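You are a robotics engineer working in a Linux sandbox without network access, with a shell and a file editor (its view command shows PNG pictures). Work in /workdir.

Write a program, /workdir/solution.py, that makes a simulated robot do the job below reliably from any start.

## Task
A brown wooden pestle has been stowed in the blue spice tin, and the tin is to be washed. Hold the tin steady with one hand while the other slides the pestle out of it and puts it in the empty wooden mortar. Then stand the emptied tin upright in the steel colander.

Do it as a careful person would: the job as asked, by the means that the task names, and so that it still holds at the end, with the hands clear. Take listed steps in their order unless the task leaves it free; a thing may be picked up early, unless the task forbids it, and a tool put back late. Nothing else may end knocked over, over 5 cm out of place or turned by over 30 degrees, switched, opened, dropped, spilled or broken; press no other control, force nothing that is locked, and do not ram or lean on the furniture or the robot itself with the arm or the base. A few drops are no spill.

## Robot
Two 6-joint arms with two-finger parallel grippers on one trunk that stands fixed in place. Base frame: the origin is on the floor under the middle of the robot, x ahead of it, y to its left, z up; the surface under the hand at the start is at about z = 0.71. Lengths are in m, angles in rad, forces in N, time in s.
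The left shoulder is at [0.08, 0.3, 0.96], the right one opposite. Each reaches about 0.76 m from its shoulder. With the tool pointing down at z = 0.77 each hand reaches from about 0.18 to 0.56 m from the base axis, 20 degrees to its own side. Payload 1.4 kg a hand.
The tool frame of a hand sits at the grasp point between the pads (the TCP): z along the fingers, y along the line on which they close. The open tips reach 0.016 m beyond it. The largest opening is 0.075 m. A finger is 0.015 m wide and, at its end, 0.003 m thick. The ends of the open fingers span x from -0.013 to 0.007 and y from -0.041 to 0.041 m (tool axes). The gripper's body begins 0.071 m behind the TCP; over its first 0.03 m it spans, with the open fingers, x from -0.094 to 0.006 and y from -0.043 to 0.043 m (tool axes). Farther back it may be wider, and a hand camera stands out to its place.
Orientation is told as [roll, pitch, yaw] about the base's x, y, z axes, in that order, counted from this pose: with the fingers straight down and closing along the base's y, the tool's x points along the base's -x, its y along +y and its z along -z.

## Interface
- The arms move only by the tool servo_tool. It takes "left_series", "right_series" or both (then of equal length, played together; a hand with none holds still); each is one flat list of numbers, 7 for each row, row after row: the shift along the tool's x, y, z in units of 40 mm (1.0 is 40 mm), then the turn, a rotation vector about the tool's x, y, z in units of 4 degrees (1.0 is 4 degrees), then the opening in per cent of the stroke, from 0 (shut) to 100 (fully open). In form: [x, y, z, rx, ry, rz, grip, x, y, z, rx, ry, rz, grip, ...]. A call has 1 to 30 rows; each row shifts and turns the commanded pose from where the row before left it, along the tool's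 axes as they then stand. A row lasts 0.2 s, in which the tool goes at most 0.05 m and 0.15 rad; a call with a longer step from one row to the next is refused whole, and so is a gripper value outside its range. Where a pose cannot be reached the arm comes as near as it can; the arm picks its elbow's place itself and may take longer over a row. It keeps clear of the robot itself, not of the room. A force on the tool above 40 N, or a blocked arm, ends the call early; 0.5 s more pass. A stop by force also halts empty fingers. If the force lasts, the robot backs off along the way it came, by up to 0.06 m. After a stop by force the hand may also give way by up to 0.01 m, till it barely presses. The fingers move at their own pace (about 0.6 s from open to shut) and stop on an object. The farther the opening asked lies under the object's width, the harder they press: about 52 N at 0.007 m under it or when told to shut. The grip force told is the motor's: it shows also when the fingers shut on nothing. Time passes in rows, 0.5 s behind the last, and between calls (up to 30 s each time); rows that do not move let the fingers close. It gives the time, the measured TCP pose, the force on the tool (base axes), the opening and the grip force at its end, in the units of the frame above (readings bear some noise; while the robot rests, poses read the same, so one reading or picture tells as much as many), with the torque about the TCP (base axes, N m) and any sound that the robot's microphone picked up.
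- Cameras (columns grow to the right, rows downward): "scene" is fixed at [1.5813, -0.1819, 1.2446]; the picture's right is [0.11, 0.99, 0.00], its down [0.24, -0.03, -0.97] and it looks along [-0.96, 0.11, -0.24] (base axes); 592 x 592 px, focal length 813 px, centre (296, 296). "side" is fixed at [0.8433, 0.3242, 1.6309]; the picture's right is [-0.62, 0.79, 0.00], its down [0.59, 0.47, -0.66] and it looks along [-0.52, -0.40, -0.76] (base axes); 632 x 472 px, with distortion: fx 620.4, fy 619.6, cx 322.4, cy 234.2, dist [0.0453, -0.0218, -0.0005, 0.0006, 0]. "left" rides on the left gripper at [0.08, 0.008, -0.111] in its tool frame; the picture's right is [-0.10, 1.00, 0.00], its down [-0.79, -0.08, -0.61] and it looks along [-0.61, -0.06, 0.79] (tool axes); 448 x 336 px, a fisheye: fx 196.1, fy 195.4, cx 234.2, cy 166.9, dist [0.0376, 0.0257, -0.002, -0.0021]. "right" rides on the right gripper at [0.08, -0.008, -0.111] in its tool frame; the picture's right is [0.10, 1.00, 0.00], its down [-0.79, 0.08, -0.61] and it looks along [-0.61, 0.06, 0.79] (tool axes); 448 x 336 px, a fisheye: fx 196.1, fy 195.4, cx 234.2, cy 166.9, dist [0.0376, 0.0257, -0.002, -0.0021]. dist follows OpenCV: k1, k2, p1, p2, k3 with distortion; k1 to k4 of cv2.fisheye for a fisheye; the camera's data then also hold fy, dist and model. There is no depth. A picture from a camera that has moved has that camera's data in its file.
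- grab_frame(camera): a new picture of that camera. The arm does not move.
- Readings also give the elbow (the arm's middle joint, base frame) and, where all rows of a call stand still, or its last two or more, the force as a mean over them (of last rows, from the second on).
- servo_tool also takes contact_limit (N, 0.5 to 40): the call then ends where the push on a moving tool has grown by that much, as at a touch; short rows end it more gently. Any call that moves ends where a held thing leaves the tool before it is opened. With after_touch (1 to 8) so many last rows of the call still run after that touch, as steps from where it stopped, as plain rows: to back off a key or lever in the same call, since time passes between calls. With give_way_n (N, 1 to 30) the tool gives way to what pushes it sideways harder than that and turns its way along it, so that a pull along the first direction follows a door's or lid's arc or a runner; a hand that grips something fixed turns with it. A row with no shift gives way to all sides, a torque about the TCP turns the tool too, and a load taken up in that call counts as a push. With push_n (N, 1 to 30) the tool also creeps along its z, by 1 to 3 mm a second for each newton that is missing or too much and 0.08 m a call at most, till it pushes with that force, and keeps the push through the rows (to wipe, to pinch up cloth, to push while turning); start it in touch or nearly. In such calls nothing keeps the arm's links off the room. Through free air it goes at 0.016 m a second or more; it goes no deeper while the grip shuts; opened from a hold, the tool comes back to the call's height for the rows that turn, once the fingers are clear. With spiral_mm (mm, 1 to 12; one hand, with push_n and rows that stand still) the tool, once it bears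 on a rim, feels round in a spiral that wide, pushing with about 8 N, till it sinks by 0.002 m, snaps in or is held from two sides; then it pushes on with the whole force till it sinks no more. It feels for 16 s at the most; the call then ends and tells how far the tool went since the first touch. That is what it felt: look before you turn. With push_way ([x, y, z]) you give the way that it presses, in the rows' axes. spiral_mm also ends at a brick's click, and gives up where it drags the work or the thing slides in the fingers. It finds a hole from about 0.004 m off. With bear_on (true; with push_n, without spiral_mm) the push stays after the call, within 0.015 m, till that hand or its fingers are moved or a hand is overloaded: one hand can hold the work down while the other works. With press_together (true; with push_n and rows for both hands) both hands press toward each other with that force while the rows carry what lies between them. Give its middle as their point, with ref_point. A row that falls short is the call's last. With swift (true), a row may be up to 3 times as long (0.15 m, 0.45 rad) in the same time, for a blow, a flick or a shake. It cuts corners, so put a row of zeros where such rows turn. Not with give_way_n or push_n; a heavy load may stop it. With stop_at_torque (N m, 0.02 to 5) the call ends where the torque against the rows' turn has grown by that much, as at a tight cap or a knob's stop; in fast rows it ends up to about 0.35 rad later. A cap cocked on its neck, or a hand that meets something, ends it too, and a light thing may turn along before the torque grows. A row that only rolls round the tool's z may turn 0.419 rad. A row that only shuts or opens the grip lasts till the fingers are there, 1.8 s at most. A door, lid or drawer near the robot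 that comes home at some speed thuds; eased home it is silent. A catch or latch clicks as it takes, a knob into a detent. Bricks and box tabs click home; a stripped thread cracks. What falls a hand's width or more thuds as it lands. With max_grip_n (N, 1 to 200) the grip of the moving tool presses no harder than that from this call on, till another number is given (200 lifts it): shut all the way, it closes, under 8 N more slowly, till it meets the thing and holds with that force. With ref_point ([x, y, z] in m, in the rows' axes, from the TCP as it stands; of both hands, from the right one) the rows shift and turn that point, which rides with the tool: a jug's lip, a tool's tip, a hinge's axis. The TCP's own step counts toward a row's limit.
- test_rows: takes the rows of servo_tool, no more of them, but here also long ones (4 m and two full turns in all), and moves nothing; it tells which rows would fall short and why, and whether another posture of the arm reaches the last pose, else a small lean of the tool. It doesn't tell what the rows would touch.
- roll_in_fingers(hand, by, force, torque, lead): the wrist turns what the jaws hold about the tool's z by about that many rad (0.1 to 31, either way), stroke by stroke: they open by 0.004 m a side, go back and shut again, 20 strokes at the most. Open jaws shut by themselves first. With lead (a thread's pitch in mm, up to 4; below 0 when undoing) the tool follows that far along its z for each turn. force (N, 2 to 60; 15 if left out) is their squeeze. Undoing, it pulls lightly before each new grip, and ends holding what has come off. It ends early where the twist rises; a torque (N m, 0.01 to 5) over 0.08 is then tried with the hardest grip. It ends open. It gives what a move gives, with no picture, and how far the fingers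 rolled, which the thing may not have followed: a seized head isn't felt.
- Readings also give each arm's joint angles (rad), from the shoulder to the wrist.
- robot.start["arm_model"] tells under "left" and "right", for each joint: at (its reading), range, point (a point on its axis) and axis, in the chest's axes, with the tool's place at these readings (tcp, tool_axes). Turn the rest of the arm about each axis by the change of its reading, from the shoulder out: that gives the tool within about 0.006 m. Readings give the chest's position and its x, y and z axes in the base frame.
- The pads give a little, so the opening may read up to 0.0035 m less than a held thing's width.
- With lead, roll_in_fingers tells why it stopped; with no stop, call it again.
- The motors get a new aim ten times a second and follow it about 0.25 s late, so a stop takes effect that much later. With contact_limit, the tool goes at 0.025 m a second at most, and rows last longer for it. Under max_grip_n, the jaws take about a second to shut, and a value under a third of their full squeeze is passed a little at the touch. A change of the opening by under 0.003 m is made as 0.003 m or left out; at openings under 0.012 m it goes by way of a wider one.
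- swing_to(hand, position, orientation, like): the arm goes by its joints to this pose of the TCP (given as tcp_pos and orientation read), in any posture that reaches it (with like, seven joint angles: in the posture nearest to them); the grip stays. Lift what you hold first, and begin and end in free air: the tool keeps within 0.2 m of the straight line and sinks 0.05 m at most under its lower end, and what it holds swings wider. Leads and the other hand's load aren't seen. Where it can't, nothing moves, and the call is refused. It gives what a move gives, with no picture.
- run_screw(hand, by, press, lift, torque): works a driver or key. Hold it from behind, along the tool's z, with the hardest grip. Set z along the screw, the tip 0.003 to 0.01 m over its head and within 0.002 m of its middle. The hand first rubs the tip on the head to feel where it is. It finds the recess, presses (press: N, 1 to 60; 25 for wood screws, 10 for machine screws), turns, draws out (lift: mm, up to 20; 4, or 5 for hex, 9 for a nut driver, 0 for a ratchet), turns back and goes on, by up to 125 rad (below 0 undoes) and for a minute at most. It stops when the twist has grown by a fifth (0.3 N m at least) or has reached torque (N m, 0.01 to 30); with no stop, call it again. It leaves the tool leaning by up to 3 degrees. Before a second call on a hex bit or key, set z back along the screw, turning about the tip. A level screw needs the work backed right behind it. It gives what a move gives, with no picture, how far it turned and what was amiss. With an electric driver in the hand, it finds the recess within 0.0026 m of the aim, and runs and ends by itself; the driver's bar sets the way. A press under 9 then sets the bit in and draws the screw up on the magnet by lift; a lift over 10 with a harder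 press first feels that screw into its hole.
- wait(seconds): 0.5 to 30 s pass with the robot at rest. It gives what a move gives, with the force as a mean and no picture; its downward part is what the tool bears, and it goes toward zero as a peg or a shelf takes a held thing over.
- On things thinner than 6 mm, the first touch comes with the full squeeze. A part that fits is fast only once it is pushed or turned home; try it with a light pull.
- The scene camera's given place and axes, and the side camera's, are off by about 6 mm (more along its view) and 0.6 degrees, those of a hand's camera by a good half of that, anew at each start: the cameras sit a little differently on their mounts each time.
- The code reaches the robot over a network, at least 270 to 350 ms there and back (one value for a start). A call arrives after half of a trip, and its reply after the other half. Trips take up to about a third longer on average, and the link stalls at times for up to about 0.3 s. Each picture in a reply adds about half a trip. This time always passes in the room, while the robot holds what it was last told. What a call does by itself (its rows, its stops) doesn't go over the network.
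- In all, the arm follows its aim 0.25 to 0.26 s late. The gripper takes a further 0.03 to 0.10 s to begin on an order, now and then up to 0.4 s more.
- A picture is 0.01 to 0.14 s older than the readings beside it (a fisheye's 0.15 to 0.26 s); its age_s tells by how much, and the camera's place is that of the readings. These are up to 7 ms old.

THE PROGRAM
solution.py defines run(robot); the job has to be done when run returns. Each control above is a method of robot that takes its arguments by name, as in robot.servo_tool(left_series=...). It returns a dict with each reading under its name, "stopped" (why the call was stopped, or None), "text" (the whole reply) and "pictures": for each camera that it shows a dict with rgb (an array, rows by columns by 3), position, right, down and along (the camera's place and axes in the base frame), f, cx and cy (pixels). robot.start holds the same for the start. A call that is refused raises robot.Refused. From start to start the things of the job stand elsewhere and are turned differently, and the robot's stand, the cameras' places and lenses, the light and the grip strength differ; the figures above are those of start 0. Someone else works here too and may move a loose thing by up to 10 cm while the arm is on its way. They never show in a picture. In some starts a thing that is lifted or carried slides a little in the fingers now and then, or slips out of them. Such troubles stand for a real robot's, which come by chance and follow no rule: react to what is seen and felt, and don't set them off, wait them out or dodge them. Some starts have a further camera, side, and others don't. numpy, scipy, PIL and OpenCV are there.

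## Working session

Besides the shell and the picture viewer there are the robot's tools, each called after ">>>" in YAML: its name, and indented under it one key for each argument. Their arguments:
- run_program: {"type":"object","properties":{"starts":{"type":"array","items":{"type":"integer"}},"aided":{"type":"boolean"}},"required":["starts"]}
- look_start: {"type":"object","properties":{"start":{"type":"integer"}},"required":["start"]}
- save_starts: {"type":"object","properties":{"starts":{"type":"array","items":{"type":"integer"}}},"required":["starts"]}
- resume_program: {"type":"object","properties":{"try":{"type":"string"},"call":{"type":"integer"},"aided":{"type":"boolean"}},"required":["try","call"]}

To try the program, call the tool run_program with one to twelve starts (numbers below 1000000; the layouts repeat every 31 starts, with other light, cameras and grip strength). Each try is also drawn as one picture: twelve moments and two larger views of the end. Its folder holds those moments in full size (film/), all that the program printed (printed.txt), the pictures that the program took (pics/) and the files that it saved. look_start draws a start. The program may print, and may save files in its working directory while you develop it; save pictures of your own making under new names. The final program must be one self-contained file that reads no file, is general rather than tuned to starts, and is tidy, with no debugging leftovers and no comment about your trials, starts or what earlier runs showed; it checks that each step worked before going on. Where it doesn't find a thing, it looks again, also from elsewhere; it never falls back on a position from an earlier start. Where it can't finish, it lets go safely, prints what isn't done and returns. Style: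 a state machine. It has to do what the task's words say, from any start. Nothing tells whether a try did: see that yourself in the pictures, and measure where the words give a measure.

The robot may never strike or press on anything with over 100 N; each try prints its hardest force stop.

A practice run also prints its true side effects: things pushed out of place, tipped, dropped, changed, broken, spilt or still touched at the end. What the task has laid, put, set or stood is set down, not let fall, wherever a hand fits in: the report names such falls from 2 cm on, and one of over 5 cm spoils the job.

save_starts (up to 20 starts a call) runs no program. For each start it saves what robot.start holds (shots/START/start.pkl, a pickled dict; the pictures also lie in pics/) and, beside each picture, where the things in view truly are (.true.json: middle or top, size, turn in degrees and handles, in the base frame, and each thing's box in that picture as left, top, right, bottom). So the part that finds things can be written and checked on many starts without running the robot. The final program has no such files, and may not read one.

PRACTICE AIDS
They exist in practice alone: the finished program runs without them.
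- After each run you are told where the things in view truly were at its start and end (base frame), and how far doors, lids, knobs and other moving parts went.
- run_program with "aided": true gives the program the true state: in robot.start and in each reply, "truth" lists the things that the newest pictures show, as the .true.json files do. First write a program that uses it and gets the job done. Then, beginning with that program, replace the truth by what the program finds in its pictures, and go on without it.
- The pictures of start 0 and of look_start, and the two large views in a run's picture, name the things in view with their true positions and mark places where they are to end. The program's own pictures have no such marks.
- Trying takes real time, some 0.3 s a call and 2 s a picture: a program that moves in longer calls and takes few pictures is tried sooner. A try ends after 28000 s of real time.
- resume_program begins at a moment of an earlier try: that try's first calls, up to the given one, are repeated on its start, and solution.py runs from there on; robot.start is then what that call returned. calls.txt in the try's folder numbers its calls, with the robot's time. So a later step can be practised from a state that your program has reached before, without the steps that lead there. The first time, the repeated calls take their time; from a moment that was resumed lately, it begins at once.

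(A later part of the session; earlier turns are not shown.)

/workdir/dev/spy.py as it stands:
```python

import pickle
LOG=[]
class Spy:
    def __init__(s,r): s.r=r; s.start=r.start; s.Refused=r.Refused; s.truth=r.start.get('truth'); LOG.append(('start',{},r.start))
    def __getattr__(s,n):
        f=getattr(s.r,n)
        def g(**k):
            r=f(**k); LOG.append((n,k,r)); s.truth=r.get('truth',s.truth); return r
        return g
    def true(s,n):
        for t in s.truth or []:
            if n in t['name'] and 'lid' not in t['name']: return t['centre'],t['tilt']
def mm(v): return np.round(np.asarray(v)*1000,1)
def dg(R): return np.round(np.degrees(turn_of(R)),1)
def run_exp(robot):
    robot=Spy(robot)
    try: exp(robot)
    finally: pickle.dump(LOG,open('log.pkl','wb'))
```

>>> run_program:
  starts: [5,7,19,24,28,11,102,103,104,107,108,110]
  aided: true

```text
start 5: the program ran to its end; ended at 175 s after 137 calls; force stops 0; side effects: none; picture: runs/016_start5/film.png
truly, at the start (base frame, m): anise tin middle [0.63, 0.0, 0.79], turned -90.0 degrees; wooden pestle middle [0.63, 0.0, 0.826], turned -90.0 degrees; wooden mortar middle [0.613, -0.217, 0.761], turned 99.0 degrees; colander middle [0.488, 0.232, 0.772], turned 2.0 degrees; tin lid middle [0.51, -0.4, 0.72], turned -90.0 degrees; wind guard middle [0.5, -0.715, 0.809], turned -90.0 degrees; clay pot middle [0.495, -0.735, 0.844], turned -115.0 degrees
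truly, at the end (base frame, m): anise tin middle [0.491, 0.229, 0.812], turned -78.0 degrees; wooden pestle middle [0.578, -0.213, 0.818], turned -141.0 degrees; wooden mortar middle [0.613, -0.217, 0.761], turned 99.0 degrees; colander middle [0.488, 0.232, 0.772], turned 2.0 degrees; tin lid middle [0.51, -0.4, 0.72], turned -90.0 degrees
#129 place_tin: the tin slipped out of the left hand
#137 Done: the pestle is in the mortar and the tin stands in the colander.

start 7: the program ran to its end; ended at 239 s after 171 calls; force stops 0; side effects: none; picture: runs/016_start7/film.png
truly, at the start (base frame, m): anise tin middle [0.636, 0.0, 0.79], turned -90.0 degrees; wooden pestle middle [0.636, 0.0, 0.826], turned -90.0 degrees; wooden mortar middle [0.492, -0.195, 0.761], turned 126.0 degrees; colander middle [0.499, 0.331, 0.772], turned 136.0 degrees; tin lid middle [0.516, -0.4, 0.72], turned -90.0 degrees; wind guard middle [0.5, -0.715, 0.809], turned -90.0 degrees; clay pot middle [0.495, -0.735, 0.844], turned -115.0 degrees
truly, at the end (base frame, m): anise tin middle [0.493, 0.328, 0.812], turned -66.0 degrees; wooden pestle middle [0.46, -0.182, 0.818], turned -135.0 degrees; wooden mortar middle [0.492, -0.195, 0.761], turned 126.0 degrees; colander middle [0.499, 0.331, 0.772], turned 136.0 degrees; tin lid middle [0.516, -0.4, 0.72], turned -90.0 degrees
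#114 take_tin: the tin slid in the fingers
#171 Done: the pestle is in the mortar and the tin stands in the colander.

start 19: the program ran to its end; ended at 185 s after 132 calls; force stops 0; side effects: none; picture: runs/016_start19/film.png
truly, at the start (base frame, m): anise tin middle [0.476, 0.0, 0.79], turned -90.0 degrees; wooden pestle middle [0.476, 0.0, 0.826], turned -90.0 degrees; wooden mortar middle [0.508, -0.176, 0.761], turned 17.0 degrees; colander middle [0.436, 0.23, 0.772], turned -90.0 degrees; tin lid middle [0.356, -0.4, 0.72], turned -90.0 degrees; bottle cap middle [0.71, -0.342, 0.902], turned -90.0 degrees; jar lid middle [0.701, -0.242, 0.785], turned -20.0 degrees; fish sauce bottle middle [0.71, -0.342, 0.81], turned -90.0 degrees; sugar jar middle [0.7, -0.242, 0.746], turned -20.0 degrees; jar lid middle [0.705, -0.153, 0.785], turned -80.0 degrees; salt jar middle [0.705, -0.152, 0.746], turned -80.0 degrees; wind guard middle [0.45, -0.715, 0.809], turned -90.0 degrees; clay pot middle [0.445, -0.735, 0.844], turned -115.0 degrees
truly, at the end (base frame, m): anise tin middle [0.446, 0.23, 0.812], turned -79.0 degrees; wooden pestle middle [0.496, -0.21, 0.818], turned -91.0 degrees; wooden mortar middle [0.508, -0.176, 0.761], turned 17.0 degrees; colander middle [0.436, 0.23, 0.772], turned -90.0 degrees; tin lid middle [0.356, -0.4, 0.72], turned -90.0 degrees; bottle cap middle [0.71, -0.342, 0.902], turned -90.0 degrees
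#132 Done: the pestle is in the mortar and the tin stands in the colander.

start 24: the program ran to its end; ended at 180 s after 135 calls; force stops 0; side effects: none; picture: runs/016_start24/film.png
truly, at the start (base frame, m): anise tin middle [0.596, 0.0, 0.79], turned -90.0 degrees; wooden pestle middle [0.596, 0.0, 0.826], turned -90.0 degrees; wooden mortar middle [0.567, -0.228, 0.761], turned 123.0 degrees; colander middle [0.437, 0.302, 0.772], turned -126.0 degrees; tin lid middle [0.476, -0.4, 0.72], turned -90.0 degrees; wind guard middle [0.45, -0.715, 0.809], turned -90.0 degrees; bottle cap middle [0.83, -0.342, 0.902], turned -90.0 degrees; jar lid middle [0.821, -0.242, 0.785], turned -20.0 degrees; clay pot middle [0.445, -0.735, 0.844], turned -115.0 degrees; fish sauce bottle middle [0.83, -0.342, 0.81], turned -90.0 degrees; sugar jar middle [0.82, -0.242, 0.746], turned -20.0 degrees
truly, at the end (base frame, m): anise tin middle [0.443, 0.302, 0.812], turned -65.0 degrees; wooden pestle middle [0.555, -0.261, 0.818], turned -102.0 degrees; wooden mortar middle [0.567, -0.228, 0.761], turned 123.0 degrees; colander middle [0.437, 0.302, 0.772], turned -126.0 degrees; tin lid middle [0.476, -0.4, 0.72], turned -90.0 degrees
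#135 Done: the pestle is in the mortar and the tin stands in the colander.

start 28: the program ran to its end; ended at 177 s after 136 calls; force stops 0; side effects: none; picture: runs/016_start28/film.png
truly, at the start (base frame, m): anise tin middle [0.59, -0.095, 0.79], turned -90.0 degrees; wooden pestle middle [0.59, -0.095, 0.826], turned -90.0 degrees; wooden mortar middle [0.643, -0.349, 0.761], turned 62.0 degrees; colander middle [0.468, 0.172, 0.772], turned 171.0 degrees
truly, at the end (base frame, m): anise tin middle [0.469, 0.17, 0.812], turned -90.0 degrees; wooden pestle middle [0.612, -0.364, 0.818], turned -102.0 degrees; wooden mortar middle [0.643, -0.349, 0.761], turned 63.0 degrees; colander middle [0.468, 0.172, 0.772], turned 171.0 degrees; tin lid middle [0.47, -0.495, 0.72], turned -90.0 degrees
#136 Done: the pestle is in the mortar and the tin stands in the colander.

start 11: the program ran to its end; ended at 200 s after 136 calls; force stops 0; side effects: none; picture: runs/016_start11/film.png
truly, at the start (base frame, m): anise tin middle [0.54, -0.024, 0.79], turned -90.0 degrees; wooden pestle middle [0.54, -0.024, 0.826], turned -90.0 degrees; wooden mortar middle [0.586, -0.261, 0.761], turned 71.0 degrees; colander middle [0.45, 0.175, 0.772], turned -5.0 degrees
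truly, at the end (base frame, m): anise tin middle [0.453, 0.173, 0.812], turned -44.0 degrees; wooden pestle middle [0.561, -0.285, 0.817], turned -127.0 degrees; wooden mortar middle [0.586, -0.261, 0.761], turned 71.0 degrees; colander middle [0.45, 0.175, 0.772], turned -5.0 degrees; tin lid middle [0.42, -0.424, 0.72], turned -90.0 degrees; clay pot middle [0.445, -0.685, 0.844], turned -115.0 degrees; wind guard middle [0.45, -0.665, 0.809], turned -90.0 degrees
#136 Done: the pestle is in the mortar and the tin stands in the colander.

start 102: the program ran to its end; ended at 203 s after 136 calls; force stops 0; side effects: none; picture: runs/016_start102/film.png
truly, at the start (base frame, m): anise tin middle [0.676, 0.0, 0.79], turned -90.0 degrees; wooden pestle middle [0.676, 0.0, 0.826], turned -90.0 degrees; wooden mortar middle [0.723, -0.307, 0.761], turned 179.0 degrees; colander middle [0.594, 0.256, 0.772], turned -81.0 degrees; tin lid middle [0.556, -0.4, 0.72], turned -90.0 degrees; wind guard middle [0.5, -0.715, 0.809], turned -90.0 degrees; clay pot middle [0.495, -0.735, 0.844], turned -115.0 degrees
truly, at the end (base frame, m): anise tin middle [0.605, 0.259, 0.812], turned -66.0 degrees; wooden pestle middle [0.706, -0.337, 0.818], turned -81.0 degrees; wooden mortar middle [0.723, -0.307, 0.761], turned 179.0 degrees; colander middle [0.594, 0.256, 0.772], turned -81.0 degrees; tin lid middle [0.556, -0.4, 0.72], turned -90.0 degrees
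truly, parts that move: cartridge cover turns from 0 (shut) to 100 (open) degrees: -0 at the start, -0 to -0 on the way, -0 at the end
#136 Done: the pestle is in the mortar and the tin stands in the colander.

start 103: the program ran to its end; ended at 212 s after 154 calls; force stops 0; side effects: none; picture: runs/016_start103/film.png
truly, at the start (base frame, m): anise tin middle [0.554, 0.0, 0.79], turned -90.0 degrees; wooden pestle middle [0.554, 0.0, 0.826], turned -90.0 degrees; wooden mortar middle [0.517, -0.148, 0.761], turned 11.0 degrees; colander middle [0.514, 0.23, 0.772], turned -90.0 degrees; tin lid middle [0.434, -0.4, 0.72], turned -90.0 degrees; bottle cap middle [0.788, -0.342, 0.902], turned -90.0 degrees; jar lid middle [0.779, -0.242, 0.785], turned -20.0 degrees; fish sauce bottle middle [0.788, -0.342, 0.81], turned -90.0 degrees; sugar jar middle [0.778, -0.242, 0.746], turned -20.0 degrees; jar lid middle [0.783, -0.153, 0.785], turned -80.0 degrees; wind guard middle [0.5, -0.715, 0.809], turned -90.0 degrees; salt jar middle [0.783, -0.152, 0.746], turned -80.0 degrees; clay pot middle [0.495, -0.735, 0.844], turned -115.0 degrees
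truly, at the end (base frame, m): anise tin middle [0.518, 0.229, 0.812], turned -78.0 degrees; wooden pestle middle [0.515, -0.183, 0.818], turned -120.0 degrees; wooden mortar middle [0.517, -0.148, 0.761], turned 11.0 degrees; colander middle [0.514, 0.23, 0.772], turned -90.0 degrees; tin lid middle [0.434, -0.4, 0.72], turned -90.0 degrees
#75 place_pestle: the right hand cannot reach [ 0.45 -0.23  0.89]
#154 Done: the pestle is in the mortar and the tin stands in the colander.

start 104: the program ran to its end; ended at 209 s after 144 calls; force stops 0; side effects: none; picture: runs/016_start104/film.png
truly, at the start (base frame, m): anise tin middle [0.54, -0.024, 0.79], turned -90.0 degrees; wooden pestle middle [0.54, -0.024, 0.826], turned -90.0 degrees; wooden mortar middle [0.586, -0.261, 0.761], turned 71.0 degrees; colander middle [0.45, 0.175, 0.772], turned -5.0 degrees
truly, at the end (base frame, m): anise tin middle [0.451, 0.177, 0.812], turned -43.0 degrees; wooden pestle middle [0.561, -0.285, 0.818], turned -148.0 degrees; wooden mortar middle [0.586, -0.261, 0.761], turned 71.0 degrees; colander middle [0.45, 0.175, 0.772], turned -5.0 degrees; tin lid middle [0.42, -0.424, 0.72], turned -90.0 degrees; clay pot middle [0.445, -0.685, 0.844], turned -115.0 degrees
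#86 fetch_pestle: the right hand cannot get at the pestle
#90 fetch_pestle: the right hand cannot get at the pestle
#144 Done: the pestle is in the mortar and the tin stands in the colander.

start 107: the program ran to its end; ended at 300 s after 239 calls; force stops 0; side effects: none; picture: runs/016_start107/film.png
truly, at the start (base frame, m): anise tin middle [0.507, 0.0, 0.79], turned -90.0 degrees; wooden pestle middle [0.507, 0.0, 0.826], turned -90.0 degrees; wooden mortar middle [0.479, -0.184, 0.761], turned 140.0 degrees; colander middle [0.467, 0.23, 0.772], turned -90.0 degrees; tin lid middle [0.387, -0.4, 0.72], turned -90.0 degrees; bottle cap middle [0.741, -0.342, 0.902], turned -90.0 degrees; jar lid middle [0.732, -0.242, 0.785], turned -20.0 degrees; fish sauce bottle middle [0.741, -0.342, 0.81], turned -90.0 degrees; sugar jar middle [0.731, -0.242, 0.746], turned -20.0 degrees; jar lid middle [0.736, -0.153, 0.785], turned -80.0 degrees; salt jar middle [0.736, -0.152, 0.746], turned -80.0 degrees; wind guard middle [0.5, -0.715, 0.809], turned -90.0 degrees; clay pot middle [0.495, -0.735, 0.844], turned -115.0 degrees
truly, at the end (base frame, m): anise tin middle [0.47, 0.231, 0.812], turned -32.0 degrees; wooden pestle middle [0.461, -0.214, 0.818], turned -107.0 degrees; wooden mortar middle [0.479, -0.184, 0.761], turned 140.0 degrees; colander middle [0.467, 0.23, 0.772], turned -90.0 degrees; tin lid middle [0.387, -0.4, 0.72], turned -90.0 degrees; bottle cap middle [0.741, -0.342, 0.902], turned -90.0 degrees
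#117 take_tin: the tin slid in the fingers
#150 take_tin: the tin slid in the fingers
#183 take_tin: the tin slid in the fingers
#239 Done: the pestle is in the mortar and the tin stands in the colander.

start 108: the program ran to its end; ended at 184 s after 132 calls; force stops 0; side effects: none; picture: runs/016_start108/film.png
truly, at the start (base frame, m): anise tin middle [0.453, 0.05, 0.79], turned -90.0 degrees; wooden pestle middle [0.453, 0.05, 0.826], turned -90.0 degrees; wooden mortar middle [0.528, -0.134, 0.761], turned -178.0 degrees; colander middle [0.395, 0.267, 0.772], turned 90.0 degrees; tin lid middle [0.333, -0.35, 0.72], turned -90.0 degrees; bottle cap middle [0.687, -0.292, 0.902], turned -90.0 degrees; fish sauce bottle middle [0.687, -0.292, 0.81], turned -90.0 degrees; jar lid middle [0.678, -0.192, 0.785], turned -20.0 degrees; sugar jar middle [0.677, -0.192, 0.746], turned -20.0 degrees; jar lid middle [0.682, -0.103, 0.785], turned -80.0 degrees; wind guard middle [0.45, -0.665, 0.809], turned -90.0 degrees; salt jar middle [0.682, -0.102, 0.746], turned -80.0 degrees; clay pot middle [0.445, -0.685, 0.844], turned -115.0 degrees; gas stove middle [0.449, -0.713, 0.76], turned -90.0 degrees
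truly, at the end (base frame, m): anise tin middle [0.397, 0.269, 0.812], turned -32.0 degrees; wooden pestle middle [0.523, -0.169, 0.818], turned -131.0 degrees; wooden mortar middle [0.528, -0.134, 0.761], turned -177.0 degrees; colander middle [0.395, 0.267, 0.772], turned 90.0 degrees; tin lid middle [0.333, -0.35, 0.72], turned -90.0 degrees; bottle cap middle [0.687, -0.292, 0.902], turned -90.0 degrees; clay pot middle [0.445, -0.685, 0.844], turned -115.0 degrees; wind guard middle [0.45, -0.665, 0.809], turned -90.0 degrees
#132 Done: the pestle is in the mortar and the tin stands in the colander.

start 110: the program ran to its end; ended at 180 s after 135 calls; force stops 0; side effects: none; picture: runs/016_start110/film.png
truly, at the start (base frame, m): anise tin middle [0.501, 0.0, 0.79], turned -90.0 degrees; wooden pestle middle [0.501, 0.0, 0.826], turned -90.0 degrees; wooden mortar middle [0.456, -0.205, 0.761], turned -154.0 degrees; colander middle [0.4, 0.26, 0.772], turned 87.0 degrees; tin lid middle [0.381, -0.4, 0.72], turned -90.0 degrees; bottle cap middle [0.735, -0.342, 0.902], turned -90.0 degrees; jar lid middle [0.726, -0.242, 0.785], turned -20.0 degrees; fish sauce bottle middle [0.735, -0.342, 0.81], turned -90.0 degrees; sugar jar middle [0.725, -0.242, 0.746], turned -20.0 degrees; jar lid middle [0.73, -0.153, 0.785], turned -80.0 degrees; salt jar middle [0.73, -0.152, 0.746], turned -80.0 degrees; wind guard middle [0.45, -0.715, 0.809], turned -90.0 degrees; clay pot middle [0.445, -0.735, 0.844], turned -115.0 degrees
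truly, at the end (base frame, m): anise tin middle [0.404, 0.261, 0.812], turned -88.0 degrees; wooden pestle middle [0.447, -0.239, 0.817], turned -98.0 degrees; wooden mortar middle [0.456, -0.205, 0.761], turned -154.0 degrees; colander middle [0.4, 0.26, 0.772], turned 87.0 degrees; tin lid middle [0.381, -0.4, 0.72], turned -90.0 degrees; bottle cap middle [0.735, -0.342, 0.902], turned -90.0 degrees
#135 Done: the pestle is in the mortar and the tin stands in the colander.
```

```bash
cd /workdir; ls; ls runs | tail -20; wc -l src/*.py; cat dev/build.sh dev/b.sh
```

```text
dev
pics
runs
shots
solution.py
src
src_v1
start0
summ.py
015_start2
015_start20
015_start22
015_start25
015_start26
015_start28
015_start29
015_start7
016_start102
016_start103
016_start104
016_start107
016_start108
016_start11
016_start110
016_start19
016_start24
016_start28
016_start5
016_start7
  106 src/a_geom.py
  419 src/b_see.py
   78 src/c_arm.py
  119 src/d_hand.py
  161 src/e_world.py
  306 src/f_plan.py
  280 src/g_job.py
    4 src/z_run.py
 1473 total
#!/bin/bash
cd /workdir; cat src/[a-y]_*.py "$@" > solution.py
#!/bin/bash
cd /workdir; cat src/[a-y]_*.py dev/spy.py dev/hook.py "$@" > solution.py
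```

```bash
cd /workdir; cat src/g_job.py src/z_run.py
```

```text
# ---------------------------------------------------------------- the job

def need(choice, otherwise):
    if choice is None:
        raise Trouble(otherwise)
    return choice


class Job:
    """The state machine: each state does one step, checks it and returns the next state."""
    SETBACKS = 8

    def __init__(self, robot):
        self.robot = robot
        self.left, self.right = self.hands = [Hand(robot, name) for name in HANDS]
        self.scene = Scene(robot, self.hands)
        self.plan = Planner(self.scene)
        self.mortar, self.colander, self.tin, self.pestle = self.scene.things
        self.lookouts = [((0.06, 0.0, 0.02), 0, 60), ((0.02, 0.1, 0.0), -35, 50), ((0.05, -0.12, 0.0), 0, 50)]
        self.tin_moves = 0

    def work(self):
        state, setbacks = self.survey, 0
        while state:
            try:
                state = state()
            except (Trouble, self.robot.Refused) as trouble:
                print(f"{state.__name__}: {trouble}")
                setbacks += 1
                state = self.recover if setbacks <= self.SETBACKS else self.give_up

    @property
    def pestle_done(self):
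        pestle, mortar = self.pestle, self.mortar
        return not pestle.holder and pestle.seen > Scene.FOUND and mortar.contains(pestle) and mortar.off_axis(pestle.middle) < mortar.radius

    @property
    def tin_done(self):
        tin = self.tin
        return not tin.holder and tin.seen > Scene.FOUND and self.colander.contains(tin) and tin.pose.tilt < 8

    # ---- moves that the states share

    def run_along(self, hand, path):
        stopped = hand.follow(path)
        if hand.holds and not hand.grips(hand.holds):
            raise Trouble(f"the {hand.holds.name} slipped out of the {hand.name} hand")
        if stopped:
            raise Trouble(f"the {hand.name} hand was stopped: {stopped}")

    def travel(self, hand, goal):
        self.run_along(hand, self.plan.route(hand, goal))

    def move(self, hand, *goals, pace=0.01):
        self.run_along(hand, hand.line(goals, pace))

    def take(self, grip):
        """Closes in on a thing by sight and grips it."""
        hand, thing = grip.hand, grip.thing
        planned = grip.pose().p
        hand.failed.append(grip)
        hand.grip(thing.opening)
        self.travel(hand, grip.pose(grip.STANDOFF, grip.perch))
        steps = [(grip.STANDOFF, rise) for rise in (0.06, 0.0) if rise < grip.perch] + [(0.026, 0.0), (0.0, 0.0)]
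        for back, rise in steps:
            self.scene.look(hand)
            if np.linalg.norm(grip.pose().p - planned) > 0.02 or thing.seen < Scene.FOUND:
                raise Trouble(f"the {thing.name} is not where it was")
            self.move(hand, grip.pose(back, rise))
        for _ in range(3):
            self.scene.look(hand)
            if (abs(hand.pose.into(grip.pose().p)) < [0.005, 0.003, 0.004]).all():
                break
            self.move(hand, grip.pose())
        hand.grip(0.0)
        self.scene.stir(thing)
        if not hand.grips(thing):
            raise Trouble(f"the {hand.name} hand missed the {thing.name}")
        hand.failed.pop()
        hand.holds, thing.holder = thing, hand
        self.scene.look(hand)

    def lift(self, thing):
        """Lifts a thing a little. If it slides in the fingers meanwhile, it is put back."""
        hand = thing.holder
        if thing.carried:
            return
        before, gripped_at = thing.pose, thing.pose.into(hand.pose.p)
        thing.put(before, hand)
        self.move(hand, hand.pose.shifted(0.035 * UP))
        self.scene.look(hand)
        if np.linalg.norm(thing.pose.into(hand.pose.p) - gripped_at) > 0.015 and before.tilt < 10:
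            self.touch_down(hand, hand.pose.shifted((before.p[2] - thing.pose.p[2]) * UP))
            thing.put(before)
            raise Trouble(f"the {thing.name} slid in the fingers")

    def touch_down(self, hand, pose):
        """Lowers what a hand carries until it touches, with the hand at about this pose, and lets go."""
        for _ in range(4):
            hand.follow(hand.line([pose.shifted(-0.012 * UP)], 0.004), contact_limit=5)
            if hand.pose.p[2] < pose.p[2] + 0.008:
                break
        self.let_go(hand)

    def set_down(self, place):
        """Carries a thing over its place, lowers it by sight until it touches, and lets go."""
        thing, hand = place.thing, place.thing.holder
        self.travel(hand, place.pose(place.rise))
        for rise in [place.rise] + [rise for rise in (0.06, 0.018) if rise < place.rise]:
            self.scene.look(hand)
            off = place.pose().p - hand.pose.p
            if np.hypot(off[0], off[1]) > 0.035 or (place.vessel and place.vessel.seen < Scene.FOUND):
                raise Trouble(f"the place for the {thing.name} is not where it was")
            self.move(hand, place.pose(rise))
        self.scene.look(hand)
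        self.touch_down(hand, place.pose())
        thing.put(thing.pose if place.vessel else Pose(thing.pose.p * [1, 1, 0] + place.foot * UP, place.R), place.vessel)

    def let_go(self, hand):
        if hand.opening < OPEN:
            hand.grip(OPEN)
        thing, hand.holds = hand.holds, None
        if thing:
            thing.put(thing.pose, None if thing.base is hand else thing.base)
            thing.holder = None

    def back_off(self, hand):
        """Opens a hand and takes it back from whatever is between its fingers."""
        self.let_go(hand)
        if min(thing.off_axis(hand.pose.p) for thing in (self.tin, self.pestle)) < 0.035:
            self.run_along(hand, self.plan.way_back(hand))

    def withdraw(self, hand):
        if span(hand.pose, hand.park) > 0.04:
            self.back_off(hand)
            self.travel(hand, hand.park)

    # ---- states

    def survey(self):
        """Finds everything and picks the step that is due."""
        missing = self.scene.survey()
        tin, pestle = self.tin, self.pestle
        if missing:
            print("not found:", ", ".join(missing))
            return self.look_elsewhere if self.lookouts else self.give_up
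        if pestle.holder:
            return self.draw_pestle if tin.contains(pestle) else self.place_pestle
        if pestle.base is tin:
            return self.bring_tin if tin.carried else self.grip_pestle if tin.holder is self.left else self.hold_tin
        if not self.pestle_done:
            return self.fetch_pestle
        if not self.tin_done:
            return self.place_tin if tin.carried else self.take_tin
        return self.finish

    def look_elsewhere(self):
        """Takes the free hands, and so their cameras, to other places high over the table."""
        shift, azimuth, pitch = self.lookouts.pop(0)
        for hand in self.hands:
            if not hand.holds:
                self.move(hand, hand.pose.shifted(max(0.0, 1.0 - hand.pose.p[2]) * UP), pace=0.025)
                self.travel(hand, Pose(hand.park.p + np.multiply(shift, (1, hand.side, 1)), pointing(hand.side * azimuth, pitch)))
        return self.survey

    def hold_tin(self):
        self.withdraw(self.right)
        hold = self.plan.hold()
        if hold is None or hold.cost > 2.5:
            return self.bring_tin
        self.take(hold)
        return self.grip_pestle

    def grip_pestle(self):
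        pull = self.plan.pull()
        if pull is None:
            self.withdraw(self.left)
            raise Trouble("the right hand cannot get at the pestle")
        self.take(pull)
        return self.draw_pestle

    def draw_pestle(self):
        """Slides the pestle up and out while the left hand holds the tin."""
        pestle, hand = self.pestle, self.right
        pestle.put(pestle.pose, hand)
        for _ in range(3):
            way = need(self.plan.draw(pestle.local.inverse(), hand.angles, 0.3), "the right hand cannot draw the pestle out")
            self.move(hand, *[pose for pose in way[:-1] if pose.p[2] > hand.pose.p[2]], way[-1], pace=0.012)
            self.scene.look(hand)
            if self.tin.pose.into(pestle.pose.p)[2] > self.tin.height + 0.022:
                return self.place_pestle
        raise Trouble("the pestle did not come clear of the tin")

    def fetch_pestle(self):
        """Picks the pestle up from where it has fallen."""
        pestle = self.pestle
        self.withdraw(self.left)
        pick = self.plan.pick_pestle()
        if pick is None and pestle.pose.tilt > 70:
            pestle.pose = pestle.pose.then(Pose(pestle.height * UP, leaning(0, 180)))
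            pick = self.plan.pick_pestle()
        self.take(need(pick, "the right hand cannot get at the pestle"))
        self.lift(pestle)
        return self.place_pestle

    def place_pestle(self):
        self.set_down(need(self.plan.in_mortar(), "the right hand cannot reach into the mortar"))
        hand = self.right
        self.move(hand, hand.pose.shifted(0.03 * (UP - hand.pose.axis)))
        self.withdraw(hand)
        return self.survey

    def take_tin(self):
        """Grips the tin anew, from above, so that the hand will fit into the colander with it."""
        carry = self.plan.carry()
        if carry is None:
            return self.bring_tin
        self.back_off(self.left)
        self.take(carry)
        self.lift(self.tin)
        return self.place_tin

    def place_tin(self):
        place = self.plan.in_colander() if self.tin.holder is self.left else None
        if place is None:
            return self.bring_tin
        self.set_down(place)
        self.withdraw(self.left)
        return self.survey

    def bring_tin(self):
        """Stands the tin where the hands can get at it better."""
        self.tin_moves += 1
        if self.tin_moves > 4:
            return self.give_up
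        if not self.tin.holder:
            for hand in self.hands:
                self.withdraw(hand)
            self.take(need(self.plan.pick_tin(), "no hand can get at the tin"))
        hand = self.tin.holder
        self.lift(self.tin)
        place = self.plan.handy_place()
        if place is None and self.tin.pose.tilt > 20:
            place = self.plan.laid(self.tin, hand)
        self.set_down(need(place, "there is no better place for the tin"))
        self.withdraw(hand)
        return self.survey

    def recover(self):
        """Takes back the hands that hold nothing, so as to look afresh."""
        for hand in self.hands:
            if not (hand.holds and hand.grips(hand.holds)):
                self.let_go(hand)
                self.withdraw(hand)
        return self.survey

    def give_up(self):
        """Sets down what is carried, lets go and tells what is not done."""
        for hand in self.hands[::-1]:
            try:
                thing = hand.holds
                if thing and thing.carried and hand.grips(thing):
                    place = self.plan.stood(self.plan.spots(), hand) if thing is self.tin else None
                    self.set_down(need(place or self.plan.laid(thing, hand), "there is no free place"))
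                self.withdraw(hand)
            except (Trouble, self.robot.Refused) as trouble:
                print(f"the {hand.name} hand stays where it is: {trouble}")
        if not self.pestle_done:
            print("Not done: the pestle is not in the mortar.")
        if not self.tin_done:
            print("Not done: the tin does not stand in the colander.")
        return None

    def finish(self):
        for hand in self.hands:
            self.withdraw(hand)
        print("Done: the pestle is in the mortar and the tin stands in the colander.")
        return None


def run(robot):
    Job(robot).work()
```

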